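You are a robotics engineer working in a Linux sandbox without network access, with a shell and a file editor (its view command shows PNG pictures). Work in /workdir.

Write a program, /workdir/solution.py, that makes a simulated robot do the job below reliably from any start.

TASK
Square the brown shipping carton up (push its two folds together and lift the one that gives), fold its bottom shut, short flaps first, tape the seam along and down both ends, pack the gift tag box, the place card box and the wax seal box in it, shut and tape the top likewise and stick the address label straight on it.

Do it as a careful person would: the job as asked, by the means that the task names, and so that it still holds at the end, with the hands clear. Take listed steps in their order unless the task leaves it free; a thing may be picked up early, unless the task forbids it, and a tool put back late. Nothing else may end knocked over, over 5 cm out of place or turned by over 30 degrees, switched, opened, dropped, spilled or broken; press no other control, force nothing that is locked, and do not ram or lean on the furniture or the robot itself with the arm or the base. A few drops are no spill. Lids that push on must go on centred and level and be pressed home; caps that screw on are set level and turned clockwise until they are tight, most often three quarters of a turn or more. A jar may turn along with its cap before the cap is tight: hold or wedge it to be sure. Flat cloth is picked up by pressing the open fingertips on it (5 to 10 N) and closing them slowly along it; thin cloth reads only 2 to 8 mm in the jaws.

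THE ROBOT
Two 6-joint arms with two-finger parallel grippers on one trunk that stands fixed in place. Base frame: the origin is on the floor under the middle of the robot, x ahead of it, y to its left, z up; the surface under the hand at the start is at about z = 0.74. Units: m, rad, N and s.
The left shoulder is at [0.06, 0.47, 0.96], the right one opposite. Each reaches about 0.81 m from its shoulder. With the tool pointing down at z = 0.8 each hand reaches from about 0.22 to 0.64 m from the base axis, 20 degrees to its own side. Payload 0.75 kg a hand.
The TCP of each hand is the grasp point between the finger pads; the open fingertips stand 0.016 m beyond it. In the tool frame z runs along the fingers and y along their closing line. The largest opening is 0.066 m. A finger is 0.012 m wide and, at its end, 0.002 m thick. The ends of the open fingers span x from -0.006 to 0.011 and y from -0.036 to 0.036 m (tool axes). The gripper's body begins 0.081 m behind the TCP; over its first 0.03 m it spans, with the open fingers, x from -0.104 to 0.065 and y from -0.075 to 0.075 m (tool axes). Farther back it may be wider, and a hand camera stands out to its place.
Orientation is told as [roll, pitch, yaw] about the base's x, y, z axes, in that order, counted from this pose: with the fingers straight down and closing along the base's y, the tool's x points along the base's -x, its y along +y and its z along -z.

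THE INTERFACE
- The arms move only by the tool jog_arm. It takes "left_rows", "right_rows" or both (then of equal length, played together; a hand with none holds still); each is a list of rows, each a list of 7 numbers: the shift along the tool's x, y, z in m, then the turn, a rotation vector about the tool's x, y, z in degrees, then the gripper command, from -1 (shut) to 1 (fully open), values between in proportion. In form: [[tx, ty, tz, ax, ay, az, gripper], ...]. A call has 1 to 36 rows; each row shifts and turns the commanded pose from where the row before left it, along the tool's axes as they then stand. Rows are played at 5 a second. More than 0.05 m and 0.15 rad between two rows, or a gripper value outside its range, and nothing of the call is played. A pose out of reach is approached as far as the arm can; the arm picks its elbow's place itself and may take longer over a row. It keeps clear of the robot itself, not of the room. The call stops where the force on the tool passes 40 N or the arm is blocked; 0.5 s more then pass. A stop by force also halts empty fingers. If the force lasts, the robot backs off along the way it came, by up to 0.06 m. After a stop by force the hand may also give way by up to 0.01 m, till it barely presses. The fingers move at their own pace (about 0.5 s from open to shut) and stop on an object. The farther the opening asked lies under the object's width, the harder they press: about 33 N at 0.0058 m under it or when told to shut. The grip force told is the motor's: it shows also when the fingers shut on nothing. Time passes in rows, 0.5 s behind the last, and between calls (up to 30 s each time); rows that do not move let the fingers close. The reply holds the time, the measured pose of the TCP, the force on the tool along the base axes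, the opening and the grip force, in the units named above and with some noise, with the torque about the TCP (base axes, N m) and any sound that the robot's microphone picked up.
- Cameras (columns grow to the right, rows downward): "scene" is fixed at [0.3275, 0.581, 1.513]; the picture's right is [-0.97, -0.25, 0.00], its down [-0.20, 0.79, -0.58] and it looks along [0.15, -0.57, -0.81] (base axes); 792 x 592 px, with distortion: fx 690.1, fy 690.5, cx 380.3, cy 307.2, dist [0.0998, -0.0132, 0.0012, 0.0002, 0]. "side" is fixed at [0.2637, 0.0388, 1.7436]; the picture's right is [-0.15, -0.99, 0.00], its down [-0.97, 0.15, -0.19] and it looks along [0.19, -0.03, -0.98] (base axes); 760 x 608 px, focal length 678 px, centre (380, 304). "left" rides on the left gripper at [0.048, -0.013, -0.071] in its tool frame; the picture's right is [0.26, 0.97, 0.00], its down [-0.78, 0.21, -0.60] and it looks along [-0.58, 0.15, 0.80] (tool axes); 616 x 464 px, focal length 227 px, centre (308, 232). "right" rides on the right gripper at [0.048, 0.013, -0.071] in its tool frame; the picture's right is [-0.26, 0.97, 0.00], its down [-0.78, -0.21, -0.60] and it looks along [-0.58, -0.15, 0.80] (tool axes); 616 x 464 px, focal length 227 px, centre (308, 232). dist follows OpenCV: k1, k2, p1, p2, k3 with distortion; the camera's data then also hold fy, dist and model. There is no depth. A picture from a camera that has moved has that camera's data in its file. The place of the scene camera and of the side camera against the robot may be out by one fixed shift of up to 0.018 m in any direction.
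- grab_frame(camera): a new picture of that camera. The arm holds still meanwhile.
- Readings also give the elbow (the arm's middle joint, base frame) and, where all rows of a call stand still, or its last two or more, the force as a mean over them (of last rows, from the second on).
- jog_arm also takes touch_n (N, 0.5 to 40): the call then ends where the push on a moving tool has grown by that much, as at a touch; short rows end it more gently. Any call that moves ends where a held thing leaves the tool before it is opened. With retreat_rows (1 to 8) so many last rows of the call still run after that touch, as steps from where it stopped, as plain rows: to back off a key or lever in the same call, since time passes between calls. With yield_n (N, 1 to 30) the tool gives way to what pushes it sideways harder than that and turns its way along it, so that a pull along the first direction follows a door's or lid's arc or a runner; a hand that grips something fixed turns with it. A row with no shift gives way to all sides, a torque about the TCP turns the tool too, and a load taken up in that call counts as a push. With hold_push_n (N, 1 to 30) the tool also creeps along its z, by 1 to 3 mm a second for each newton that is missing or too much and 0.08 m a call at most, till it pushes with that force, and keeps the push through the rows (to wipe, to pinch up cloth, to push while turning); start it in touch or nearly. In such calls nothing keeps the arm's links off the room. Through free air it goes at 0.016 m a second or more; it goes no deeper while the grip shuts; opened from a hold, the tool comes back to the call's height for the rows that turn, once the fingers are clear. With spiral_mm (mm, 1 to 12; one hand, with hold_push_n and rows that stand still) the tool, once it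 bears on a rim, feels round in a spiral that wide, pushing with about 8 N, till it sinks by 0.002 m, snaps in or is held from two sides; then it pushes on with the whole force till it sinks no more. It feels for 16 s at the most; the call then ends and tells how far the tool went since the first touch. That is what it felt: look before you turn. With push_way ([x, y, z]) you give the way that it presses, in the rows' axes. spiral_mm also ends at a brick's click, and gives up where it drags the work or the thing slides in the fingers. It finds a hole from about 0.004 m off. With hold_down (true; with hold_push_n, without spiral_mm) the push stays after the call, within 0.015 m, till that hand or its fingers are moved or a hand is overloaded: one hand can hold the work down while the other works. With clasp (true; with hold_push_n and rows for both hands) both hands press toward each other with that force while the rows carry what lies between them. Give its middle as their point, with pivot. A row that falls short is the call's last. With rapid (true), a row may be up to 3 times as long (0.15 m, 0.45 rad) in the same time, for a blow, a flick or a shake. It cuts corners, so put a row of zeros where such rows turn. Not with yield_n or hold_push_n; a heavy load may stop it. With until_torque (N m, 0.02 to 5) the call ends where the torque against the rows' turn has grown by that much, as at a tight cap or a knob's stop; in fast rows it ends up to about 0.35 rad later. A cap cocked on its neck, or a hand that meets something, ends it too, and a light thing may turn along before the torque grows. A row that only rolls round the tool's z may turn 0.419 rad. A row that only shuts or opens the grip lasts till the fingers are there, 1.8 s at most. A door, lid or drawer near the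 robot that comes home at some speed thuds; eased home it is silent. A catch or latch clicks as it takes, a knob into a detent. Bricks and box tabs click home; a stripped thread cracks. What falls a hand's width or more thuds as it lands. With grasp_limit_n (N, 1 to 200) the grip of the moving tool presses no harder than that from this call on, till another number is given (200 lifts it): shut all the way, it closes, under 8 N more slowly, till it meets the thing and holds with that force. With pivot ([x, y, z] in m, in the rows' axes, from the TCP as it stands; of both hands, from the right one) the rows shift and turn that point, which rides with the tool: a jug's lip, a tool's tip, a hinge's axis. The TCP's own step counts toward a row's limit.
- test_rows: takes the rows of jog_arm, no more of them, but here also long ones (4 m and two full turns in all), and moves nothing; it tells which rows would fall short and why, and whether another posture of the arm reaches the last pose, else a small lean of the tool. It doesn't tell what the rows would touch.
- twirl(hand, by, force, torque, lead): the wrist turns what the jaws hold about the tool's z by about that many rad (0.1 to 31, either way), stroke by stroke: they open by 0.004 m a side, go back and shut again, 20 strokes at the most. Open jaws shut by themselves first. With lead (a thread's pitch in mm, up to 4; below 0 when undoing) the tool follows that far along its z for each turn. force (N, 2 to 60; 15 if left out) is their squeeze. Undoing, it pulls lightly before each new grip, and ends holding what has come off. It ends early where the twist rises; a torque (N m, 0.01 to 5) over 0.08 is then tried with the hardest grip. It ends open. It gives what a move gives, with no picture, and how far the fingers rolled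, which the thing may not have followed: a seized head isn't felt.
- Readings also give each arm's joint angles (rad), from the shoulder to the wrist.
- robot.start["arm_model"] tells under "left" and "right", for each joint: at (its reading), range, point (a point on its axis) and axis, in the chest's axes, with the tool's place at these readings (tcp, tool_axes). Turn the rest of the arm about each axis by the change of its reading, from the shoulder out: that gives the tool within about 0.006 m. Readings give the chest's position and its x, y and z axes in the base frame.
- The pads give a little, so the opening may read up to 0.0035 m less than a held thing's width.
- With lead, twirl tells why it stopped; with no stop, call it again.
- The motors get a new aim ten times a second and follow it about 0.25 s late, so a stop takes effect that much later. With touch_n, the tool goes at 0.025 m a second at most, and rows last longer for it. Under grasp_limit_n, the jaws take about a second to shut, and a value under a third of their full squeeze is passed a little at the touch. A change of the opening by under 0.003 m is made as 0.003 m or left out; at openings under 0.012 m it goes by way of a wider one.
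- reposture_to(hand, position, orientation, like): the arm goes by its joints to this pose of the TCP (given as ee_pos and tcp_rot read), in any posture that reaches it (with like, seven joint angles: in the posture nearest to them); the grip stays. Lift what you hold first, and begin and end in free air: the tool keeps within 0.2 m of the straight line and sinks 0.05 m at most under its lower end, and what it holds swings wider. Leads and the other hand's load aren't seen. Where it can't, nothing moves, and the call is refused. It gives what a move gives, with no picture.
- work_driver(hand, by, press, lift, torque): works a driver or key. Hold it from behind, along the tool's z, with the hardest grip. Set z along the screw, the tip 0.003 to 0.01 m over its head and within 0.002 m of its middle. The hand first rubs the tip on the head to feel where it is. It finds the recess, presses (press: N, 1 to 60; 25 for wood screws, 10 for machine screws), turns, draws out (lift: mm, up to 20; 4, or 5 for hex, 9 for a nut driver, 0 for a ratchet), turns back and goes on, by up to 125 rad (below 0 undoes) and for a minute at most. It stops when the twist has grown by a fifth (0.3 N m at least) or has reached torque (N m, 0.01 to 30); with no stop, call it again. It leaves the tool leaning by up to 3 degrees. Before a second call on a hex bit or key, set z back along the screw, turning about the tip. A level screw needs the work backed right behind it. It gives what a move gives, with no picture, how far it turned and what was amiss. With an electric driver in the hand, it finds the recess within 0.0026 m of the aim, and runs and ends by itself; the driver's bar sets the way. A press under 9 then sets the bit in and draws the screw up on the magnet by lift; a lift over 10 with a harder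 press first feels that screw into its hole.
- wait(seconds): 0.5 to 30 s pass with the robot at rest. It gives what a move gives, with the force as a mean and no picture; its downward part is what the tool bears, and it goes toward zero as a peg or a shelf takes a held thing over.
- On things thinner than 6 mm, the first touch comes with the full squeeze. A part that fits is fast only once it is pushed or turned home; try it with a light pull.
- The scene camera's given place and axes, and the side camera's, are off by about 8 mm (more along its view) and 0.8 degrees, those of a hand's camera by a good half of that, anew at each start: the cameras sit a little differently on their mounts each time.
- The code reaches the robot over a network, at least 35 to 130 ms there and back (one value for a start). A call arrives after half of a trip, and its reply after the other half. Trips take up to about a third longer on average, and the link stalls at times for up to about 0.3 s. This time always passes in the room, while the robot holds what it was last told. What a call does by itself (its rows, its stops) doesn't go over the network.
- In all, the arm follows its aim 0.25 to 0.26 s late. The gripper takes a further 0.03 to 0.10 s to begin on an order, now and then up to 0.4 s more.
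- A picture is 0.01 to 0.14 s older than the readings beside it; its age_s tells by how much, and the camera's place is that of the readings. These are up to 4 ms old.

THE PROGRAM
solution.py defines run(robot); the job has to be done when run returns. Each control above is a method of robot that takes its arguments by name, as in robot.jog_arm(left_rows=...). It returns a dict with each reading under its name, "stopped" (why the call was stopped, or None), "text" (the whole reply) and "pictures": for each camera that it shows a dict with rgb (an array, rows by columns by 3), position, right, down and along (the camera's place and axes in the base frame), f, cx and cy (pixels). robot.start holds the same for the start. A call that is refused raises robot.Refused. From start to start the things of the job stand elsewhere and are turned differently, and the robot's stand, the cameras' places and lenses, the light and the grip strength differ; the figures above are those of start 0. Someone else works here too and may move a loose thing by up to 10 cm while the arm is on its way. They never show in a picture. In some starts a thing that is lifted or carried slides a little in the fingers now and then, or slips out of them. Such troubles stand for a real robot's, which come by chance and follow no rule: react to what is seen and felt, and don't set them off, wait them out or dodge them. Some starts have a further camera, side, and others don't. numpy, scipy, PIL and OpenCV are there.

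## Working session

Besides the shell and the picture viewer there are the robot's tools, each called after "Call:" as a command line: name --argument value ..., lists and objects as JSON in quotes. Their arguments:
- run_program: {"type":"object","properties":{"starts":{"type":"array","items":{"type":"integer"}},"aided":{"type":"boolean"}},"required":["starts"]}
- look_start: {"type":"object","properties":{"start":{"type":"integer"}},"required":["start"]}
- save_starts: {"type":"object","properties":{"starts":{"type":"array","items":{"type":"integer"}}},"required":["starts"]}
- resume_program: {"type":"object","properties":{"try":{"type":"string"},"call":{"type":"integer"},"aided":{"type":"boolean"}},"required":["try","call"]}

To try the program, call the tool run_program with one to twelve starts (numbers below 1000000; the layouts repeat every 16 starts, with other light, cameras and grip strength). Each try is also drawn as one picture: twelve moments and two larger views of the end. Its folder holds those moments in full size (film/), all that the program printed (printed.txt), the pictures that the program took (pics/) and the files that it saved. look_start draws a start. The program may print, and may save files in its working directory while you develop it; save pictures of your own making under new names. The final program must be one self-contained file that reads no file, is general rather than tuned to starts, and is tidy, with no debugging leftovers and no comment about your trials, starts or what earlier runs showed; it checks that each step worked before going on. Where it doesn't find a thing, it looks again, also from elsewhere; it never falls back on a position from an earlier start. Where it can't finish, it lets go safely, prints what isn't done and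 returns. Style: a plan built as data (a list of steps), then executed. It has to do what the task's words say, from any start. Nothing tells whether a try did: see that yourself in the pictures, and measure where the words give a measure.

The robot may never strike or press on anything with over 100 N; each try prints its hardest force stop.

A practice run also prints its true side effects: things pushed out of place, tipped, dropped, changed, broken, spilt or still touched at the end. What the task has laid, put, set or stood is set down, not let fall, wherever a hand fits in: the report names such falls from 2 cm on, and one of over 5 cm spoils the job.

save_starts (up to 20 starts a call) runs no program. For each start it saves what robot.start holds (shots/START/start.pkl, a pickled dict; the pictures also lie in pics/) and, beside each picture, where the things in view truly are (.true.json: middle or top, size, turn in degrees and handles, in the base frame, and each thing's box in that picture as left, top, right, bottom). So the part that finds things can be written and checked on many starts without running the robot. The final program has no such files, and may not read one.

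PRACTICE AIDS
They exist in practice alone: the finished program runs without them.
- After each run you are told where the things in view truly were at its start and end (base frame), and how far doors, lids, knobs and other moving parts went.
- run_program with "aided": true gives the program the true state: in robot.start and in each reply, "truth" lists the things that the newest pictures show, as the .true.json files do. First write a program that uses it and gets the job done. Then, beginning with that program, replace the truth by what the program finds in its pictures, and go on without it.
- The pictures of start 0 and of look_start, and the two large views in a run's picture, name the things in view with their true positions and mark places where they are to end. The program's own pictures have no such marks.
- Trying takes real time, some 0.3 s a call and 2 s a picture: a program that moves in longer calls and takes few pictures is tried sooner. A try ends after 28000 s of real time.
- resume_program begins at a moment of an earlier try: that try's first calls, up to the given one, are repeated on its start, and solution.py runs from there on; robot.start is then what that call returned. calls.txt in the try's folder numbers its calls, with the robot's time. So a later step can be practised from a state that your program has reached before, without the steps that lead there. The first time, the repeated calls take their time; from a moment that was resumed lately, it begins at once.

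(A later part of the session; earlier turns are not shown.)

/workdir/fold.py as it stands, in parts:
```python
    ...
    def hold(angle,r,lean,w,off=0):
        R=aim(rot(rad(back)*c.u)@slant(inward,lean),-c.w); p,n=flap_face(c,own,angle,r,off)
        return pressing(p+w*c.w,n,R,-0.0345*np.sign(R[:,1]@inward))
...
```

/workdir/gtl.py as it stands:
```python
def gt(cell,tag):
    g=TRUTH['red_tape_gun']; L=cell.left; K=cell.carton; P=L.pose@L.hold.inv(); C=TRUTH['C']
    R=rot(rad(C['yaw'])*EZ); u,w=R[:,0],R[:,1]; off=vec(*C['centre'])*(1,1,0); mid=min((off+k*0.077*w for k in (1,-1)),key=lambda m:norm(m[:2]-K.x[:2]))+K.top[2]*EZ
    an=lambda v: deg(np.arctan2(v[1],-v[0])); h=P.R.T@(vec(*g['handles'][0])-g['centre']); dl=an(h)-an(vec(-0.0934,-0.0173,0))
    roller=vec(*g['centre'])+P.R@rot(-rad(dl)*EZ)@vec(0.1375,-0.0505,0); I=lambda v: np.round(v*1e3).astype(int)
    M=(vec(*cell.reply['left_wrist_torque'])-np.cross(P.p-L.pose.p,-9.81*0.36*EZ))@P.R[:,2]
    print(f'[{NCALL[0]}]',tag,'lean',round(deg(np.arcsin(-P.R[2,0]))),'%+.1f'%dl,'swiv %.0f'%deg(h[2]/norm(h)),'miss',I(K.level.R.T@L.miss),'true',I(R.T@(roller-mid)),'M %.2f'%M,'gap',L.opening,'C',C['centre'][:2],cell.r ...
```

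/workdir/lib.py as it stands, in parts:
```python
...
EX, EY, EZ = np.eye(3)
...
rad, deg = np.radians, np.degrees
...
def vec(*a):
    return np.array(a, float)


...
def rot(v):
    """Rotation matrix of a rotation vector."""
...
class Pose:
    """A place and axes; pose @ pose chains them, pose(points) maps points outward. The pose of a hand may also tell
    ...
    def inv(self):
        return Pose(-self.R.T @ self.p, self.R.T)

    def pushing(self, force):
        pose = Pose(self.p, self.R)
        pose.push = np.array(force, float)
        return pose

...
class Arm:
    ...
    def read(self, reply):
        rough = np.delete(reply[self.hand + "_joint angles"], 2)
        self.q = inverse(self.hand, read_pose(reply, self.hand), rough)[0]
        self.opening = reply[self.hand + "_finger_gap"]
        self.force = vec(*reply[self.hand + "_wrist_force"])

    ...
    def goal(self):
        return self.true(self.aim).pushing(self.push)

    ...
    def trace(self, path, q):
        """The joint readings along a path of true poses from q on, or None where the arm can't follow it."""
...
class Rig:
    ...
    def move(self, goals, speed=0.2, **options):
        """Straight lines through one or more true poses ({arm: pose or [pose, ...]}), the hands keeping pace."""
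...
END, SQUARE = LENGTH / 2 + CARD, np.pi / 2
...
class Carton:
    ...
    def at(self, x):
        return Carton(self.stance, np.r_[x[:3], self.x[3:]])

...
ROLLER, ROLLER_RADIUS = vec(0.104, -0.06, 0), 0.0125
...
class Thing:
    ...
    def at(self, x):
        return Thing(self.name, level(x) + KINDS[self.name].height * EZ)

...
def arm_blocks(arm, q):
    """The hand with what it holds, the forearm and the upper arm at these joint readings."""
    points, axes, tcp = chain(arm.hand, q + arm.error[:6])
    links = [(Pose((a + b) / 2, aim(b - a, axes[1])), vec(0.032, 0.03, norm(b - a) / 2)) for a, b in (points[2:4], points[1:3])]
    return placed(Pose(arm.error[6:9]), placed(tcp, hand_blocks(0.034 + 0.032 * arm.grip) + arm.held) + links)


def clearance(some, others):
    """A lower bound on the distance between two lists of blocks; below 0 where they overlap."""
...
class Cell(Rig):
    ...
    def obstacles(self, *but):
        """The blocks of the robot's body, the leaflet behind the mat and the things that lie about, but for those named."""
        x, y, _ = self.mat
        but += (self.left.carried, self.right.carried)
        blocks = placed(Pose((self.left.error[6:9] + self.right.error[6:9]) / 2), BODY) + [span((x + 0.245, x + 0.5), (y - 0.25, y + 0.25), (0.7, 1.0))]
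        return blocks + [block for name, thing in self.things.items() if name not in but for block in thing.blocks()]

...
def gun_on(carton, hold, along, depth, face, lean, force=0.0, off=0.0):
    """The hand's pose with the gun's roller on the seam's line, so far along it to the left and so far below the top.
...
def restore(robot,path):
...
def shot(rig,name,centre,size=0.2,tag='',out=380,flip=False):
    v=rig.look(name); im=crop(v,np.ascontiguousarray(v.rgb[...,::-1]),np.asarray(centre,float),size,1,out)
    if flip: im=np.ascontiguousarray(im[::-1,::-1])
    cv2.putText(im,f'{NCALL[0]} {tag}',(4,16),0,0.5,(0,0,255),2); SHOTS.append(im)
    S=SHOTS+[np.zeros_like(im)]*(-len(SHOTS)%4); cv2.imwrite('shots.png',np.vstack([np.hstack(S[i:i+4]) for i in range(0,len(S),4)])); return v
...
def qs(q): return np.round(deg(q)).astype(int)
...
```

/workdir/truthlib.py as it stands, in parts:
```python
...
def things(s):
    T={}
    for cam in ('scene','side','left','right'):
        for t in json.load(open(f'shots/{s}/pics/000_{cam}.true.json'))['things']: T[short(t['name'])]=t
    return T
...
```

Call:
resume_program --try "runs/086_start103" --call 182 --aided true

```text
start 103: the program ran to its end; ended at 378 s after 46 calls; force stops 0; side effects: order gun is still touched; picture: runs/089_start103/film.png
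truly, at the start (base frame, m): brown shipping carton middle [0.458, 0.085, 0.742], turned -97.0 degrees; gift tag box middle [0.436, -0.429, 0.764], turned 69.0 degrees; brown shipping carton inside top [0.418, 0.089, 0.818], turned -97.0 degrees; place card box middle [0.498, -0.298, 0.763], turned 69.0 degrees; wax seal box middle [0.541, -0.392, 0.766], turned 69.0 degrees; address label middle [0.325, 0.343, 0.815], turned -81.0 degrees; brown shipping carton left bottom flap middle [0.382, 0.124, 0.748], turned to 0.0 degrees (shut 90.0, open 0.0); brown shipping carton front bottom flap middle [0.375, 0.095, 0.742], turned to 0.0 degrees (shut 90.0, open 0.0); brown shipping carton left wall middle [0.461, 0.114, 0.748], turned to 2.0 degrees (shut 90.0, open 0.0); brown shipping carton back bottom flap middle [0.357, -0.054, 0.751], turned to 0.0 degrees (shut 90.0, open 0.0); label feeder middle [0.369, 0.35, 0.777], turned -81.0 degrees; brown shipping carton back wall middle [0.44, -0.064, 0.751], turned to 178.0 degrees (shut 90.0, open 0.0); brown shipping carton left top flap middle [0.541, 0.105, 0.748], turned to 0.0 degrees (shut 90.0, open 0.0); brown shipping carton front top flap middle [0.541, 0.075, 0.742], turned to 0.0 degrees (shut 90.0, open 0.0); brown shipping carton back top flap middle [0.523, -0.074, 0.751], turned to 0.0 degrees (shut 90.0, open 0.0); red tape gun middle [0.573, 0.384, 0.769], turned -91.0 degrees
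truly, at the end (base frame, m): brown shipping carton middle [0.314, 0.014, 0.861], turned -62.0 degrees; gift tag box middle [0.436, -0.429, 0.764], turned 69.0 degrees; brown shipping carton inside top [0.382, 0.051, 0.901], turned -62.0 degrees; place card box middle [0.498, -0.298, 0.763], turned 69.0 degrees; wax seal box middle [0.541, -0.392, 0.766], turned 69.0 degrees; address label middle [0.325, 0.343, 0.815], turned -81.0 degrees; brown shipping carton right wall middle [0.432, -0.044, 0.861], turned to 89.9 degrees (shut 90.0, open 0.0); red tape gun middle [0.318, 0.214, 1.101], turned -110.0 degrees; brown shipping carton right bottom flap middle [0.414, -0.01, 0.903], turned to 89.9 degrees (shut 90.0, open 0.0); brown shipping carton right top flap middle [0.432, -0.044, 0.782], turned to -0.0 degrees (shut 90.0, open 0.0); brown shipping carton front bottom flap middle [0.348, 0.032, 0.907], turned to 90.2 degrees (shut 90.0, open 0.0); brown shipping carton back bottom flap middle [0.416, 0.069, 0.907], turned to 90.2 degrees (shut 90.0, open 0.0); brown shipping carton back wall middle [0.449, 0.087, 0.861], turned to 90.1 degrees (shut 90.0, open 0.0); brown shipping carton front top flap middle [0.315, 0.015, 0.778], turned to 1.3 degrees (shut 90.0, open 0.0); brown shipping carton back top flap middle [0.449, 0.087, 0.778], turned to 0.2 degrees (shut 90.0, open 0.0); brown shipping carton left bottom flap middle [0.349, 0.111, 0.903], turned to 89.9 degrees (shut 90.0, open 0.0)
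truly, parts that move: brown shipping carton left bottom flap turns from 90 (shut) to 0 (open) degrees: 0 at the start, 0 to 90 on the way, 89.9 at the end; brown shipping carton front bottom flap turns from 90 (shut) to 0 (open) degrees: 0 at the start, 0 to 90.3 on the way, 90.2 at the end; brown shipping carton left wall turns from 90 (shut) to 0 (open) degrees: 2 at the start, 2 to 89.9 on the way, 89.9 at the end; brown shipping carton back bottom flap turns from 90 (shut) to 0 (open) degrees: 0 at the start, 0 to 90.3 on the way, 90.2 at the end; brown shipping carton back wall turns from 90 (shut) to 0 (open) degrees: 178 at the start, 90.1 to 178 on the way, 90.1 at the end; brown shipping carton left top flap turns from 90 (shut) to 0 (open) degrees: 0 at the start, 0 to 0 on the way, 0 at the end; brown shipping carton front top flap turns from 90 (shut) to 0 (open) degrees: 0 at the start, 0 to 2.5 on the way, 1.3 at the end; brown shipping carton back top flap turns from 90 (shut) to 0 (open) degrees: 0 at the start, 0 to 0.3 on the way, 0.2 at the end
```

```bash
cd /workdir && grep -v ">>" runs/089_start103/out.txt
```

```text
[184] A off lean 18 +0.9 swiv -1 miss [ 0 -1 -6] true [-127   -4  -12] M -0.09 gap 0.0219 C [0.338, 0.024] 
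[186] A hit 3 lean 19 +10.6 swiv -6 miss [  6 -12  -9] true [-126  -19  -43] M -0.46 gap 0.0248 C [0.337, 0.025] rip
[188] A away lean 33 +10.6 swiv -7 miss [ 0  0 -7] true [-116   -8   43] M 0.11 gap 0.0246 C [0.336, 0.028] 
[191] B off lean 18 +0.7 swiv -9 miss [ 2 -2 -5] true [-133  -10   -9] M -0.08 gap 0.0219 C [0.336, 0.025] 
[193] B hit 2 lean 18 +8.9 swiv -17 miss [  9 -15  -6] true [-122  -15  -34] M -0.27 gap 0.024 C [0.329, 0.023] 
[195] B away lean 33 +8.5 swiv -17 miss [ 1  0 -5] true [-111   -1   51] M 0.11 gap 0.0238 C [0.328, 0.025] snap
[198] C off lean 25 +8.7 swiv -17 miss [ 0  2 -5] true [-153   -2  -28] M -0.02 gap 0.0238 C [0.33, 0.018] 
[200] C hit 2 lean 25 +9.4 swiv -18 miss [  9 -12  -4] true [-122  -18  -31] M -0.11 gap 0.0239 C [0.327, 0.022] 
[202] C away lean 33 +8.6 swiv -18 miss [ 1  1 -5] true [-109   -6   52] M 0.18 gap 0.0239 C [0.326, 0.023] 
[205] D off lean 25 +0.7 swiv -20 miss [ 1  1 -4] true [-137   -1   -7] M -0.00 gap 0.022 C [0.324, 0.015] 
[207] D hit 1 lean 25 +3.5 swiv -24 miss [  8 -14  -4] true [-112   -9  -16] M -0.21 gap 0.0227 C [0.318, 0.014] 
[209] D away lean 33 +3.6 swiv -23 miss [-1  0 -5] true [-99   3  64] M 0.10 gap 0.0226 C [0.318, 0.015] 
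[212] E off lean 13 +0.3 swiv -24 miss [ 0  0 -5] true [-132    4   -5] M -0.08 gap 0.022 C [0.318, 0.008] 
[214] E f5 lean 12 +0.8 swiv -25 miss [ 6 -5  0] true [-104   -7   -4] M 0.19 gap 0.022 C [0.313, 0.016] 
[215] E f8 lean 11 -0.3 swiv -27 miss [  9 -10   1] true [-100  -11   -5] M 0.14 gap 0.0219 C [0.314, 0.015] 
[216] E f11 lean 10 -1.8 swiv -29 miss [ 16 -12  10] true [-91 -10  -5] M 0.37 gap 0.0219 C [0.315, 0.012] 
[218] E away lean 33 -0.8 swiv -29 miss [ 1  1 -6] true [-82   0  75] M 0.17 gap 0.0219 C [0.315, 0.014] 
[221] F off lean 8 -1.3 swiv -29 miss [ 1 -1 -7] true [-121    7    1] M -0.05 gap 0.0219 C [0.315, 0.014] 
[223] F f5 lean 7 -0.9 swiv -29 miss [ 5 -6 -5] true [-108    0   -1] M -0.10 gap 0.0219 C [0.314, 0.015] 
[224] F f8 lean 8 -1.0 swiv -29 miss [  8 -12  -4] true [-104   -8   -5] M -0.03 gap 0.0219 C [0.314, 0.015] 
[225] F f11 lean 7 -0.4 swiv -29 miss [ 14 -19  -1] true [-99 -17 -17] M 0.04 gap 0.0219 C [0.314, 0.014] 
[227] F away lean 33 -0.7 swiv -29 miss [ 1  1 -3] true [-87   2  77] M 0.16 gap 0.0219 C [0.314, 0.014] 
```

```bash
cd /workdir && cat gtl.py > e90.py; cat >> e90.py <<'EOF'
RESUME=(86,175,103)
def on_wall(c,hold,depth,lean,psi,chi,f=0,off=0,side=0):
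    P=gun_on(c,hold,END,depth,90,lean,f,off); ro=(P@hold.inv())(ROLLER)
    return (Pose(ro-side*c.w,rot(-rad(chi)*EZ)@rot(-rad(psi)*c.u))@Pose(-ro)@P).pushing(P.push)
def main(cell):
    left,right,c0=cell.left,cell.right,cell.carton; hold=left.hold; T0=vec(*TRUTH['C']['centre'])
    def now():
        c=cell.things['carton']=c0.at(np.r_[c0.x[:2]+(vec(*TRUTH['C']['centre'])-T0)[:2],c0.x[2]]); return c
    cell.move({right:right.goal.pushing(-13*EZ)})
    for tag,lean,psi,chi,side in (('A',18,0,0,0),('B',18,12,0,0),('C',18,12,0,0.01),('D',24,12,0,0.01)):
        try:
            c=now()
            cell.move({left:[gun_on(c,hold,0.095,0,0,32,0,0.005),gun_on(c,hold,0.095,0,0,30,6,-0.004)]},0.06)
            cell.move({left:[gun_on(c,hold,END+0.014,0,0,27,5,-0.003),gun_on(c,hold,END+0.024,0.002,0,25,3),on_wall(c,hold,0.004,lean,psi,chi,0,0.006)]},0.05); gt(cell,tag+' off')
            for f,off,d,s in ((4,-0.002,0.004,0.4),(4,-0.008,0.004,0.7),(4,-0.014,0.004,1),(4,-0.018,0.018,1.2),(4,-0.02,0.03,1.4)):
                cell.move({left:on_wall(c,hold,d,lean,psi,chi,f,off,s*side)},0.04); gt(cell,f'{tag} {off} {d}')
            cell.move({left:on_wall(c,hold,0.01,lean,psi,chi,0,0.015)},0.08)
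            cell.move({left:[gun_on(c,hold,END,0,60,30,0,0.06),gun_on(c,hold,0.095,0,0,32,0,0.06)]},0.1); gt(cell,tag+' away')
            shot(cell,'scene',c.top-END*c.u,0.25,tag)
        except Trouble as e: print(tag,e)
EOF
./mk e90.py
```

```text
(no output)
```

Call:
resume_program --try "runs/086_start103" --call 175 --aided true

```text
start 103: the program ran to its end; ended at 353 s after 41 calls; force stops 0; side effects: order front bottom is still touched; order gun is still touched; picture: runs/090_start103/film.png
truly, at the start (base frame, m): brown shipping carton middle [0.458, 0.085, 0.742], turned -97.0 degrees; gift tag box middle [0.436, -0.429, 0.764], turned 69.0 degrees; brown shipping carton inside top [0.418, 0.089, 0.818], turned -97.0 degrees; place card box middle [0.498, -0.298, 0.763], turned 69.0 degrees; wax seal box middle [0.541, -0.392, 0.766], turned 69.0 degrees; address label middle [0.325, 0.343, 0.815], turned -81.0 degrees; brown shipping carton left bottom flap middle [0.382, 0.124, 0.748], turned to 0.0 degrees (shut 90.0, open 0.0); brown shipping carton front bottom flap middle [0.375, 0.095, 0.742], turned to 0.0 degrees (shut 90.0, open 0.0); brown shipping carton left wall middle [0.461, 0.114, 0.748], turned to 2.0 degrees (shut 90.0, open 0.0); brown shipping carton back bottom flap middle [0.357, -0.054, 0.751], turned to 0.0 degrees (shut 90.0, open 0.0); label feeder middle [0.369, 0.35, 0.777], turned -81.0 degrees; brown shipping carton back wall middle [0.44, -0.064, 0.751], turned to 178.0 degrees (shut 90.0, open 0.0); brown shipping carton left top flap middle [0.541, 0.105, 0.748], turned to 0.0 degrees (shut 90.0, open 0.0); brown shipping carton front top flap middle [0.541, 0.075, 0.742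], turned to 0.0 degrees (shut 90.0, open 0.0); brown shipping carton back top flap middle [0.523, -0.074, 0.751], turned to 0.0 degrees (shut 90.0, open 0.0); red tape gun middle [0.573, 0.384, 0.769], turned -91.0 degrees
truly, at the end (base frame, m): brown shipping carton middle [0.337, 0.022, 0.861], turned -75.0 degrees; gift tag box middle [0.436, -0.429, 0.764], turned 69.0 degrees; brown shipping carton inside top [0.411, 0.042, 0.901], turned -75.0 degrees; place card box middle [0.498, -0.298, 0.763], turned 69.0 degrees; wax seal box middle [0.541, -0.392, 0.766], turned 69.0 degrees; address label middle [0.325, 0.343, 0.815], turned -81.0 degrees; brown shipping carton front bottom flap middle [0.374, 0.032, 0.907], turned to 90.3 degrees (shut 90.0, open 0.0); red tape gun middle [0.338, 0.221, 1.099], turned -109.0 degrees; brown shipping carton left bottom flap middle [0.393, 0.109, 0.903], turned to 90.0 degrees (shut 90.0, open 0.0); brown shipping carton back bottom flap middle [0.448, 0.052, 0.907], turned to 90.2 degrees (shut 90.0, open 0.0); brown shipping carton right bottom flap middle [0.429, -0.024, 0.903], turned to 90.0 degrees (shut 90.0, open 0.0); brown shipping carton left wall middle [0.383, 0.145, 0.861], turned to 89.9 degrees (shut 90.0, open 0.0); brown shipping carton front top flap middle [0.339, 0.023, 0.778], turned to 2.6 degrees (shut 90.0, open 0.0); brown shipping carton back wall middle [0.485, 0.062, 0.861], turned to 90.1 degrees (shut 90.0, open 0.0); brown shipping carton left top flap middle [0.383, 0.145, 0.782], turned to 0.0 degrees (shut 90.0, open 0.0); brown shipping carton back top flap middle [0.485, 0.062, 0.778], turned to 0.5 degrees (shut 90.0, open 0.0)
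truly, parts that move: brown shipping carton left bottom flap turns from 90 (shut) to 0 (open) degrees: 0 at the start, 0 to 102.2 on the way, 90 at the end; brown shipping carton front bottom flap turns from 90 (shut) to 0 (open) degrees: 0 at the start, -0.6 to 90.3 on the way, 90.3 at the end; brown shipping carton left wall turns from 90 (shut) to 0 (open) degrees: 2 at the start, 2 to 135 on the way, 89.9 at the end; brown shipping carton back bottom flap turns from 90 (shut) to 0 (open) degrees: 0 at the start, -1.4 to 90.3 on the way, 90.2 at the end; brown shipping carton back wall turns from 90 (shut) to 0 (open) degrees: 178 at the start, 45 to 178 on the way, 90.1 at the end; brown shipping carton left top flap turns from 90 (shut) to 0 (open) degrees: 0 at the start, 0 to 0 on the way, 0 at the end; brown shipping carton front top flap turns from 90 (shut) to 0 (open) degrees: 0 at the start, -0.3 to 2.6 on the way, 2.6 at the end; brown shipping carton back top flap turns from 90 (shut) to 0 (open) degrees: 0 at the start, -0.1 to 2 on the way, 0.5 at the end
```

```bash
cd /workdir && grep -v ">>" runs/090_start103/out.txt
```

```text
[178] A off lean 19 +0.6 swiv -1 miss [ 1  1 -4] true [-127   -6   -9] M -0.04 gap 0.0219 C [0.337, 0.022] 
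[179] A -0.002 0.004 lean 19 +3.4 swiv -1 miss [-1 -1 -8] true [-126   -7  -21] M -0.36 gap 0.0226 C [0.337, 0.022] 
[180] A -0.008 0.004 lean 19 +6.2 swiv -2 miss [-2 -1 -8] true [-125   -9  -30] M -0.42 gap 0.0233 C [0.337, 0.022] 
[181] A -0.014 0.004 lean 20 +9.9 swiv -4 miss [-1  0 -9] true [-127  -10  -40] M -0.37 gap 0.0243 C [0.337, 0.022] 
[182] A -0.018 0.018 lean 20 +11.3 swiv -6 miss [ -2  -1 -10] true [-127  -11  -58] M -0.46 gap 0.0248 C [0.337, 0.022] 
[183] A -0.02 0.03 lean 21 +11.8 swiv -7 miss [ -2  -1 -11] true [-127  -13  -73] M -0.56 gap 0.0249 C [0.337, 0.022] 
[185] A away lean 33 +11.9 swiv -7 miss [ 2  3 -4] true [-122   -9   43] M 0.09 gap 0.025 C [0.337, 0.022] snap
[188] B off lean 19 +7.7 swiv -12 miss [ 0  0 -5] true [-143  -19  -26] M 0.15 gap 0.0235 C [0.337, 0.022] 
[189] B -0.002 0.004 lean 18 +7.7 swiv -12 miss [ 3 -4 -5] true [-132  -23  -26] M -0.18 gap 0.0235 C [0.337, 0.022] 
[190] B -0.008 0.004 lean 18 +7.9 swiv -12 miss [ 3 -4 -4] true [-126  -23  -26] M -0.13 gap 0.0235 C [0.337, 0.022] 
[191] B -0.014 0.004 lean 19 +7.7 swiv -13 miss [-1 -2 -8] true [-125  -22  -29] M -0.40 gap 0.0235 C [0.337, 0.022] 
[192] B -0.018 0.018 lean 20 +9.1 swiv -14 miss [-3 -1 -9] true [-126  -22  -47] M -0.45 gap 0.0238 C [0.337, 0.022] 
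[193] B -0.02 0.03 lean 20 +10.0 swiv -14 miss [-1 -3 -9] true [-125  -24  -62] M -0.48 gap 0.0241 C [0.337, 0.022] 
[195] B away lean 33 +9.9 swiv -13 miss [ 1  0 -5] true [-121  -15   48] M 0.16 gap 0.0241 C [0.337, 0.022] 
[198] C off lean 19 +0.1 swiv -27 miss [ 1 -1 -6] true [-135  -24   -4] M 0.22 gap 0.022 C [0.337, 0.022] 
[199] C -0.002 0.004 lean 18 +0.3 swiv -26 miss [ 4 -3 -4] true [-124  -31   -2] M 0.03 gap 0.022 C [0.337, 0.022] 
[200] C -0.008 0.004 lean 18 -0.0 swiv -27 miss [ 5 -4 -3] true [-117  -33    0] M -0.05 gap 0.022 C [0.337, 0.022] 
[201] C -0.014 0.004 lean 18 +0.6 swiv -26 miss [ 3 -4 -4] true [-114  -37   -2] M -0.02 gap 0.022 C [0.337, 0.022] 
[202] C -0.018 0.018 lean 17 -0.4 swiv -27 miss [ 4 -1  2] true [-108  -36   -9] M 0.06 gap 0.022 C [0.337, 0.022] 
[203] C -0.02 0.03 lean 18 -0.4 swiv -29 miss [ 5 -6 -1] true [-106  -43  -23] M -0.04 gap 0.0219 C [0.337, 0.022] 
[205] C away lean 33 -1.4 swiv -28 miss [ 0  1 -5] true [-101  -23   75] M 0.19 gap 0.0219 C [0.337, 0.022] 
[208] D off lean 24 -0.1 swiv -28 miss [ 0  0 -5] true [-137  -23   -1] M 0.12 gap 0.0219 C [0.337, 0.022] 
[209] D -0.002 0.004 lean 23 -0.2 swiv -28 miss [ 3 -5 -3] true [-125  -31    2] M -0.02 gap 0.0219 C [0.337, 0.022] 
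[210] D -0.008 0.004 lean 24 -0.1 swiv -28 miss [ 3 -5 -4] true [-120  -34    1] M 0.01 gap 0.0219 C [0.337, 0.022] 
[211] D -0.014 0.004 lean 24 -0.7 swiv -28 miss [ 2 -5 -5] true [-113  -37    1] M -0.05 gap 0.0219 C [0.337, 0.022] 
[212] D -0.018 0.018 lean 24 +0.0 swiv -28 miss [ 4 -4 -2] true [-108  -39  -12] M 0.00 gap 0.0219 C [0.337, 0.022] 
[213] D -0.02 0.03 lean 24 -0.9 swiv -28 miss [ 4 -4 -2] true [-105  -41  -22] M 0.01 gap 0.0219 C [0.337, 0.022] 
[215] D away lean 33 -0.6 swiv -28 miss [ 0 -1 -6] true [-103  -24   73] M 0.17 gap 0.0219 C [0.337, 0.022] 
```

```bash
cd /workdir && cat gtl.py > e91.py; cat >> e91.py <<'EOF'
RESUME=(86,175,103)
def skew(c,hold,P,psi,chi):
    ro=(P@hold.inv())(ROLLER)
    return (Pose(ro,rot(-rad(chi)*EZ)@rot(-rad(psi)*c.u))@Pose(-ro)@P).pushing(P.push)
VAR=(('A',22,15,-8),('B',22,0,-14),('C',22,25,-8),('D',14,15,-8))
def paths(c,hold,lean,psi,chi):
    W=lambda d,f,off: skew(c,hold,gun_on(c,hold,END,d,90,lean,f,off),psi,chi)
    T=lambda f,off: skew(c,hold,gun_on(c,hold,0.09,0,0,34,f,off),-8,0)
    return [T(0,0.008),T(7,-0.004),T(0,0.025)],[skew(c,hold,gun_on(c,hold,END+0.022,0,0,27,0,0.02),psi/2,chi/2),W(0.002,0,0.008)],[W(d,f,off) for f,off,d in ((4,-0.002,0.002),(4,-0.008,0.002),(4,-0.014,0.004),(4,-0.016,0.018))],[W(0.01,0,0.012),skew(c,hold,gun_on(c,hold,END,0,60,30,0,0.06),psi/2,chi/2),gun_on(c,hold,0.095,0,0,32,0,0.06)]
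def main(cell):
    left,right,c=cell.left,cell.right,cell.carton; hold=left.hold
    cell.move({right:right.goal.pushing(-13*EZ)})
    for tag,*v in VAR:
        try:
            top,over,wall,away=paths(c,hold,*v)
            cell.move({left:top if tag!='A' else top[-1:]},0.06)
            cell.move({left:over},0.06); gt(cell,f'{tag}{v} off')
            for w in wall: cell.move({left:w},0.04); gt(cell,tag)
            cell.move({left:away},0.1); gt(cell,tag+' away')
            shot(cell,'scene',c.top-END*c.u,0.25,tag)
        except Trouble as e: print(tag,e)
EOF
./mk e91.py; cat > t.py <<'EOF'
exec(open('lib.py').read()); exec(open('e91.py').read())
cell=restore(None,(86,175,103)); left,c=cell.left,cell.carton; hold=left.hold
for tag,*v in VAR:
    t=left.trace(sum(paths(c,hold,*v),[]),left.aim); print(v,t and [qs(t[k]) for k in (4,7)], t and clearance(arm_blocks(left,t[8])[:-1],cell.obstacles()[:3]))
EOF
python3 t.py
```

```text
[22, 15, -8] [array([ 39, -32, 154, -94,  24,  15]), array([ 43, -27, 151, -95,  28,  19])] 0.10501947943437889
[22, 0, -14] [array([ 67, -24, 158, -94,  63,  26]), array([ 68, -19, 154, -94,  63,  28])] 0.08493300304755055
[22, 25, -8] [array([ 29, -30, 149, -57,  12, -21]), array([ 34, -26, 147, -70,  15,  -5])] 0.11966777323900873
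[14, 15, -8] None None
```

```bash
cd /workdir && sed -i "s/('D',14,15,-8)/('D',14,12,-12)/; s/('C',22,25,-8)/('C',22,20,-14)/" e91.py && ./mk e91.py && python3 t.py
```

```text
[22, 15, -8] [array([ 39, -32, 154, -94,  24,  15]), array([ 43, -27, 151, -95,  28,  19])] 0.10501947943437889
[22, 0, -14] [array([ 67, -24, 158, -94,  63,  26]), array([ 68, -19, 154, -94,  63,  28])] 0.08493300304755055
[22, 20, -14] [array([ 45, -32, 152, -76,  32,   7]), array([ 48, -27, 149, -79,  35,  12])] 0.10448126758326065
[14, 12, -12] [array([  53,  -28,  162, -106,   46,   44]), array([  56,  -22,  159, -106,   49,   46])] 0.05523517132194289
```

```bash
cd /workdir; cat e91.py; ls runs | tail -5; wc -l src/*
```

```text
def gt(cell,tag):
    g=TRUTH['red_tape_gun']; L=cell.left; K=cell.carton; P=L.pose@L.hold.inv(); C=TRUTH['C']
    R=rot(rad(C['yaw'])*EZ); u,w=R[:,0],R[:,1]; off=vec(*C['centre'])*(1,1,0); mid=min((off+k*0.077*w for k in (1,-1)),key=lambda m:norm(m[:2]-K.x[:2]))+K.top[2]*EZ
    an=lambda v: deg(np.arctan2(v[1],-v[0])); h=P.R.T@(vec(*g['handles'][0])-g['centre']); dl=an(h)-an(vec(-0.0934,-0.0173,0))
    roller=vec(*g['centre'])+P.R@rot(-rad(dl)*EZ)@vec(0.1375,-0.0505,0); I=lambda v: np.round(v*1e3).astype(int)
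    M=(vec(*cell.reply['left_wrist_torque'])-np.cross(P.p-L.pose.p,-9.81*0.36*EZ))@P.R[:,2]
    print(f'[{NCALL[0]}]',tag,'lean',round(deg(np.arcsin(-P.R[2,0]))),'%+.1f'%dl,'swiv %.0f'%deg(h[2]/norm(h)),'miss',I(K.level.R.T@L.miss),'true',I(R.T@(roller-mid)),'M %.2f'%M,'gap',L.opening,'C',C['centre'][:2],cell.reply.get('heard',''))
RESUME=(86,175,103)
def skew(c,hold,P,psi,chi):
    ro=(P@hold.inv())(ROLLER)
    return (Pose(ro,rot(-rad(chi)*EZ)@rot(-rad(psi)*c.u))@Pose(-ro)@P).pushing(P.push)
VAR=(('A',22,15,-8),('B',22,0,-14),('C',22,20,-14),('D',14,12,-12))
def paths(c,hold,lean,psi,chi):
    W=lambda d,f,off: skew(c,hold,gun_on(c,hold,END,d,90,lean,f,off),psi,chi)
    T=lambda f,off: skew(c,hold,gun_on(c,hold,0.09,0,0,34,f,off),-8,0)
    return [T(0,0.008),T(7,-0.004),T(0,0.025)],[skew(c,hold,gun_on(c,hold,END+0.022,0,0,27,0,0.02),psi/2,chi/2),W(0.002,0,0.008)],[W(d,f,off) for f,off,d in ((4,-0.002,0.002),(4,-0.008,0.002),(4,-0.014,0.004),(4,-0.016,0.018))],[W(0.01,0,0.012),skew(c,hold,gun_on(c,hold,END,0,60,30,0,0.06),psi/2,chi/2),gun_on(c,hold,0.095,0,0,32,0,0.06)]
def main(cell):
    left,right,c=cell.left,cell.right,cell.carton; hold=left.hold
    cell.move({right:right.goal.pushing(-13*EZ)})
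    for tag,*v in VAR:
        try:
            top,over,wall,away=paths(c,hold,*v)
            cell.move({left:top if tag!='A' else top[-1:]},0.06)
            cell.move({left:over},0.06); gt(cell,f'{tag}{v} off')
            for w in wall: cell.move({left:w},0.04); gt(cell,tag)
            cell.move({left:away},0.1); gt(cell,tag+' away')
            shot(cell,'scene',c.top-END*c.u,0.25,tag)
        except Trouble as e: print(tag,e)
086_start99
087_start103
088_start103
089_start103
090_start103
   145 src/a_geo.py
   196 src/b_vis.py
   311 src/c_rig.py
   340 src/d_models.py
    37 src/e_shapes.py
   272 src/f_cell.py
   104 src/g_site.py
   136 src/h_square.py
    95 src/i_turn.py
   113 src/j_pack.py
   140 src/k_fold.py
   176 src/l_tape.py
    85 src/m_label.py
    49 src/y_plan.py
   173 src/z_dev.py
  2372 total
```

Call:
resume_program --try "runs/086_start103" --call 175 --aided true

```text
start 103: the program ran to its end; ended at 344 s after 33 calls; force stops 0; side effects: order front bottom is still touched; order gun is still touched; picture: runs/091_start103/film.png
truly, at the start (base frame, m): brown shipping carton middle [0.458, 0.085, 0.742], turned -97.0 degrees; gift tag box middle [0.436, -0.429, 0.764], turned 69.0 degrees; brown shipping carton inside top [0.418, 0.089, 0.818], turned -97.0 degrees; place card box middle [0.498, -0.298, 0.763], turned 69.0 degrees; wax seal box middle [0.541, -0.392, 0.766], turned 69.0 degrees; address label middle [0.325, 0.343, 0.815], turned -81.0 degrees; brown shipping carton left bottom flap middle [0.382, 0.124, 0.748], turned to 0.0 degrees (shut 90.0, open 0.0); brown shipping carton front bottom flap middle [0.375, 0.095, 0.742], turned to 0.0 degrees (shut 90.0, open 0.0); brown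 shipping carton left wall middle [0.461, 0.114, 0.748], turned to 2.0 degrees (shut 90.0, open 0.0); brown shipping carton back bottom flap middle [0.357, -0.054, 0.751], turned to 0.0 degrees (shut 90.0, open 0.0); label feeder middle [0.369, 0.35, 0.777], turned -81.0 degrees; brown shipping carton back wall middle [0.44, -0.064, 0.751], turned to 178.0 degrees (shut 90.0, open 0.0); brown shipping carton left top flap middle [0.541, 0.105, 0.748], turned to 0.0 degrees (shut 90.0, open 0.0); brown shipping carton front top flap middle [0.541, 0.075, 0.742], turned to 0.0 degrees (shut 90.0, open 0.0); brown shipping carton back top flap middle [0.523, -0.074, 0.751], turned to 0.0 degrees (shut 90.0, open 0.0); red tape gun middle [0.573, 0.384, 0.769], turned -91.0 degrees
truly, at the end (base frame, m): brown shipping carton middle [0.337, 0.022, 0.861], turned -75.0 degrees; gift tag box middle [0.436, -0.429, 0.764], turned 69.0 degrees; brown shipping carton inside top [0.411, 0.042, 0.901], turned -75.0 degrees; place card box middle [0.498, -0.298, 0.763], turned 69.0 degrees; wax seal box middle [0.541, -0.392, 0.766], turned 69.0 degrees; address label middle [0.325, 0.343, 0.815], turned -81.0 degrees; brown shipping carton front bottom flap middle [0.374, 0.032, 0.907], turned to 90.3 degrees (shut 90.0, open 0.0); red tape gun middle [0.354, 0.22, 1.083], turned -87.0 degrees; brown shipping carton left bottom flap middle [0.393, 0.109, 0.903], turned to 90.0 degrees (shut 90.0, open 0.0); brown shipping carton back bottom flap middle [0.448, 0.052, 0.907], turned to 90.2 degrees (shut 90.0, open 0.0); brown shipping carton right bottom flap middle [0.429, -0.024, 0.903], turned to 90.0 degrees (shut 90.0, open 0.0); brown shipping carton left wall middle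 [0.383, 0.145, 0.861], turned to 89.9 degrees (shut 90.0, open 0.0); brown shipping carton front top flap middle [0.339, 0.023, 0.778], turned to 2.6 degrees (shut 90.0, open 0.0); brown shipping carton back wall middle [0.485, 0.062, 0.861], turned to 90.1 degrees (shut 90.0, open 0.0); brown shipping carton right wall middle [0.439, -0.061, 0.861], turned to 89.9 degrees (shut 90.0, open 0.0); brown shipping carton left top flap middle [0.383, 0.145, 0.782], turned to 0.0 degrees (shut 90.0, open 0.0)
truly, parts that move: brown shipping carton left bottom flap turns from 90 (shut) to 0 (open) degrees: 0 at the start, 0 to 90 on the way, 90 at the end; brown shipping carton front bottom flap turns from 90 (shut) to 0 (open) degrees: 0 at the start, 0 to 90.3 on the way, 90.3 at the end; brown shipping carton left wall turns from 90 (shut) to 0 (open) degrees: 2 at the start, 2 to 89.9 on the way, 89.9 at the end; brown shipping carton back bottom flap turns from 90 (shut) to 0 (open) degrees: 0 at the start, 0 to 90.3 on the way, 90.2 at the end; brown shipping carton back wall turns from 90 (shut) to 0 (open) degrees: 178 at the start, 90.1 to 178 on the way, 90.1 at the end; brown shipping carton left top flap turns from 90 (shut) to 0 (open) degrees: 0 at the start, 0 to 0 on the way, 0 at the end; brown shipping carton front top flap turns from 90 (shut) to 0 (open) degrees: 0 at the start, 0 to 2.6 on the way, 2.6 at the end; brown shipping carton back top flap turns from 90 (shut) to 0 (open) degrees: 0 at the start, 0 to 0 on the way, 0 at the end
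```

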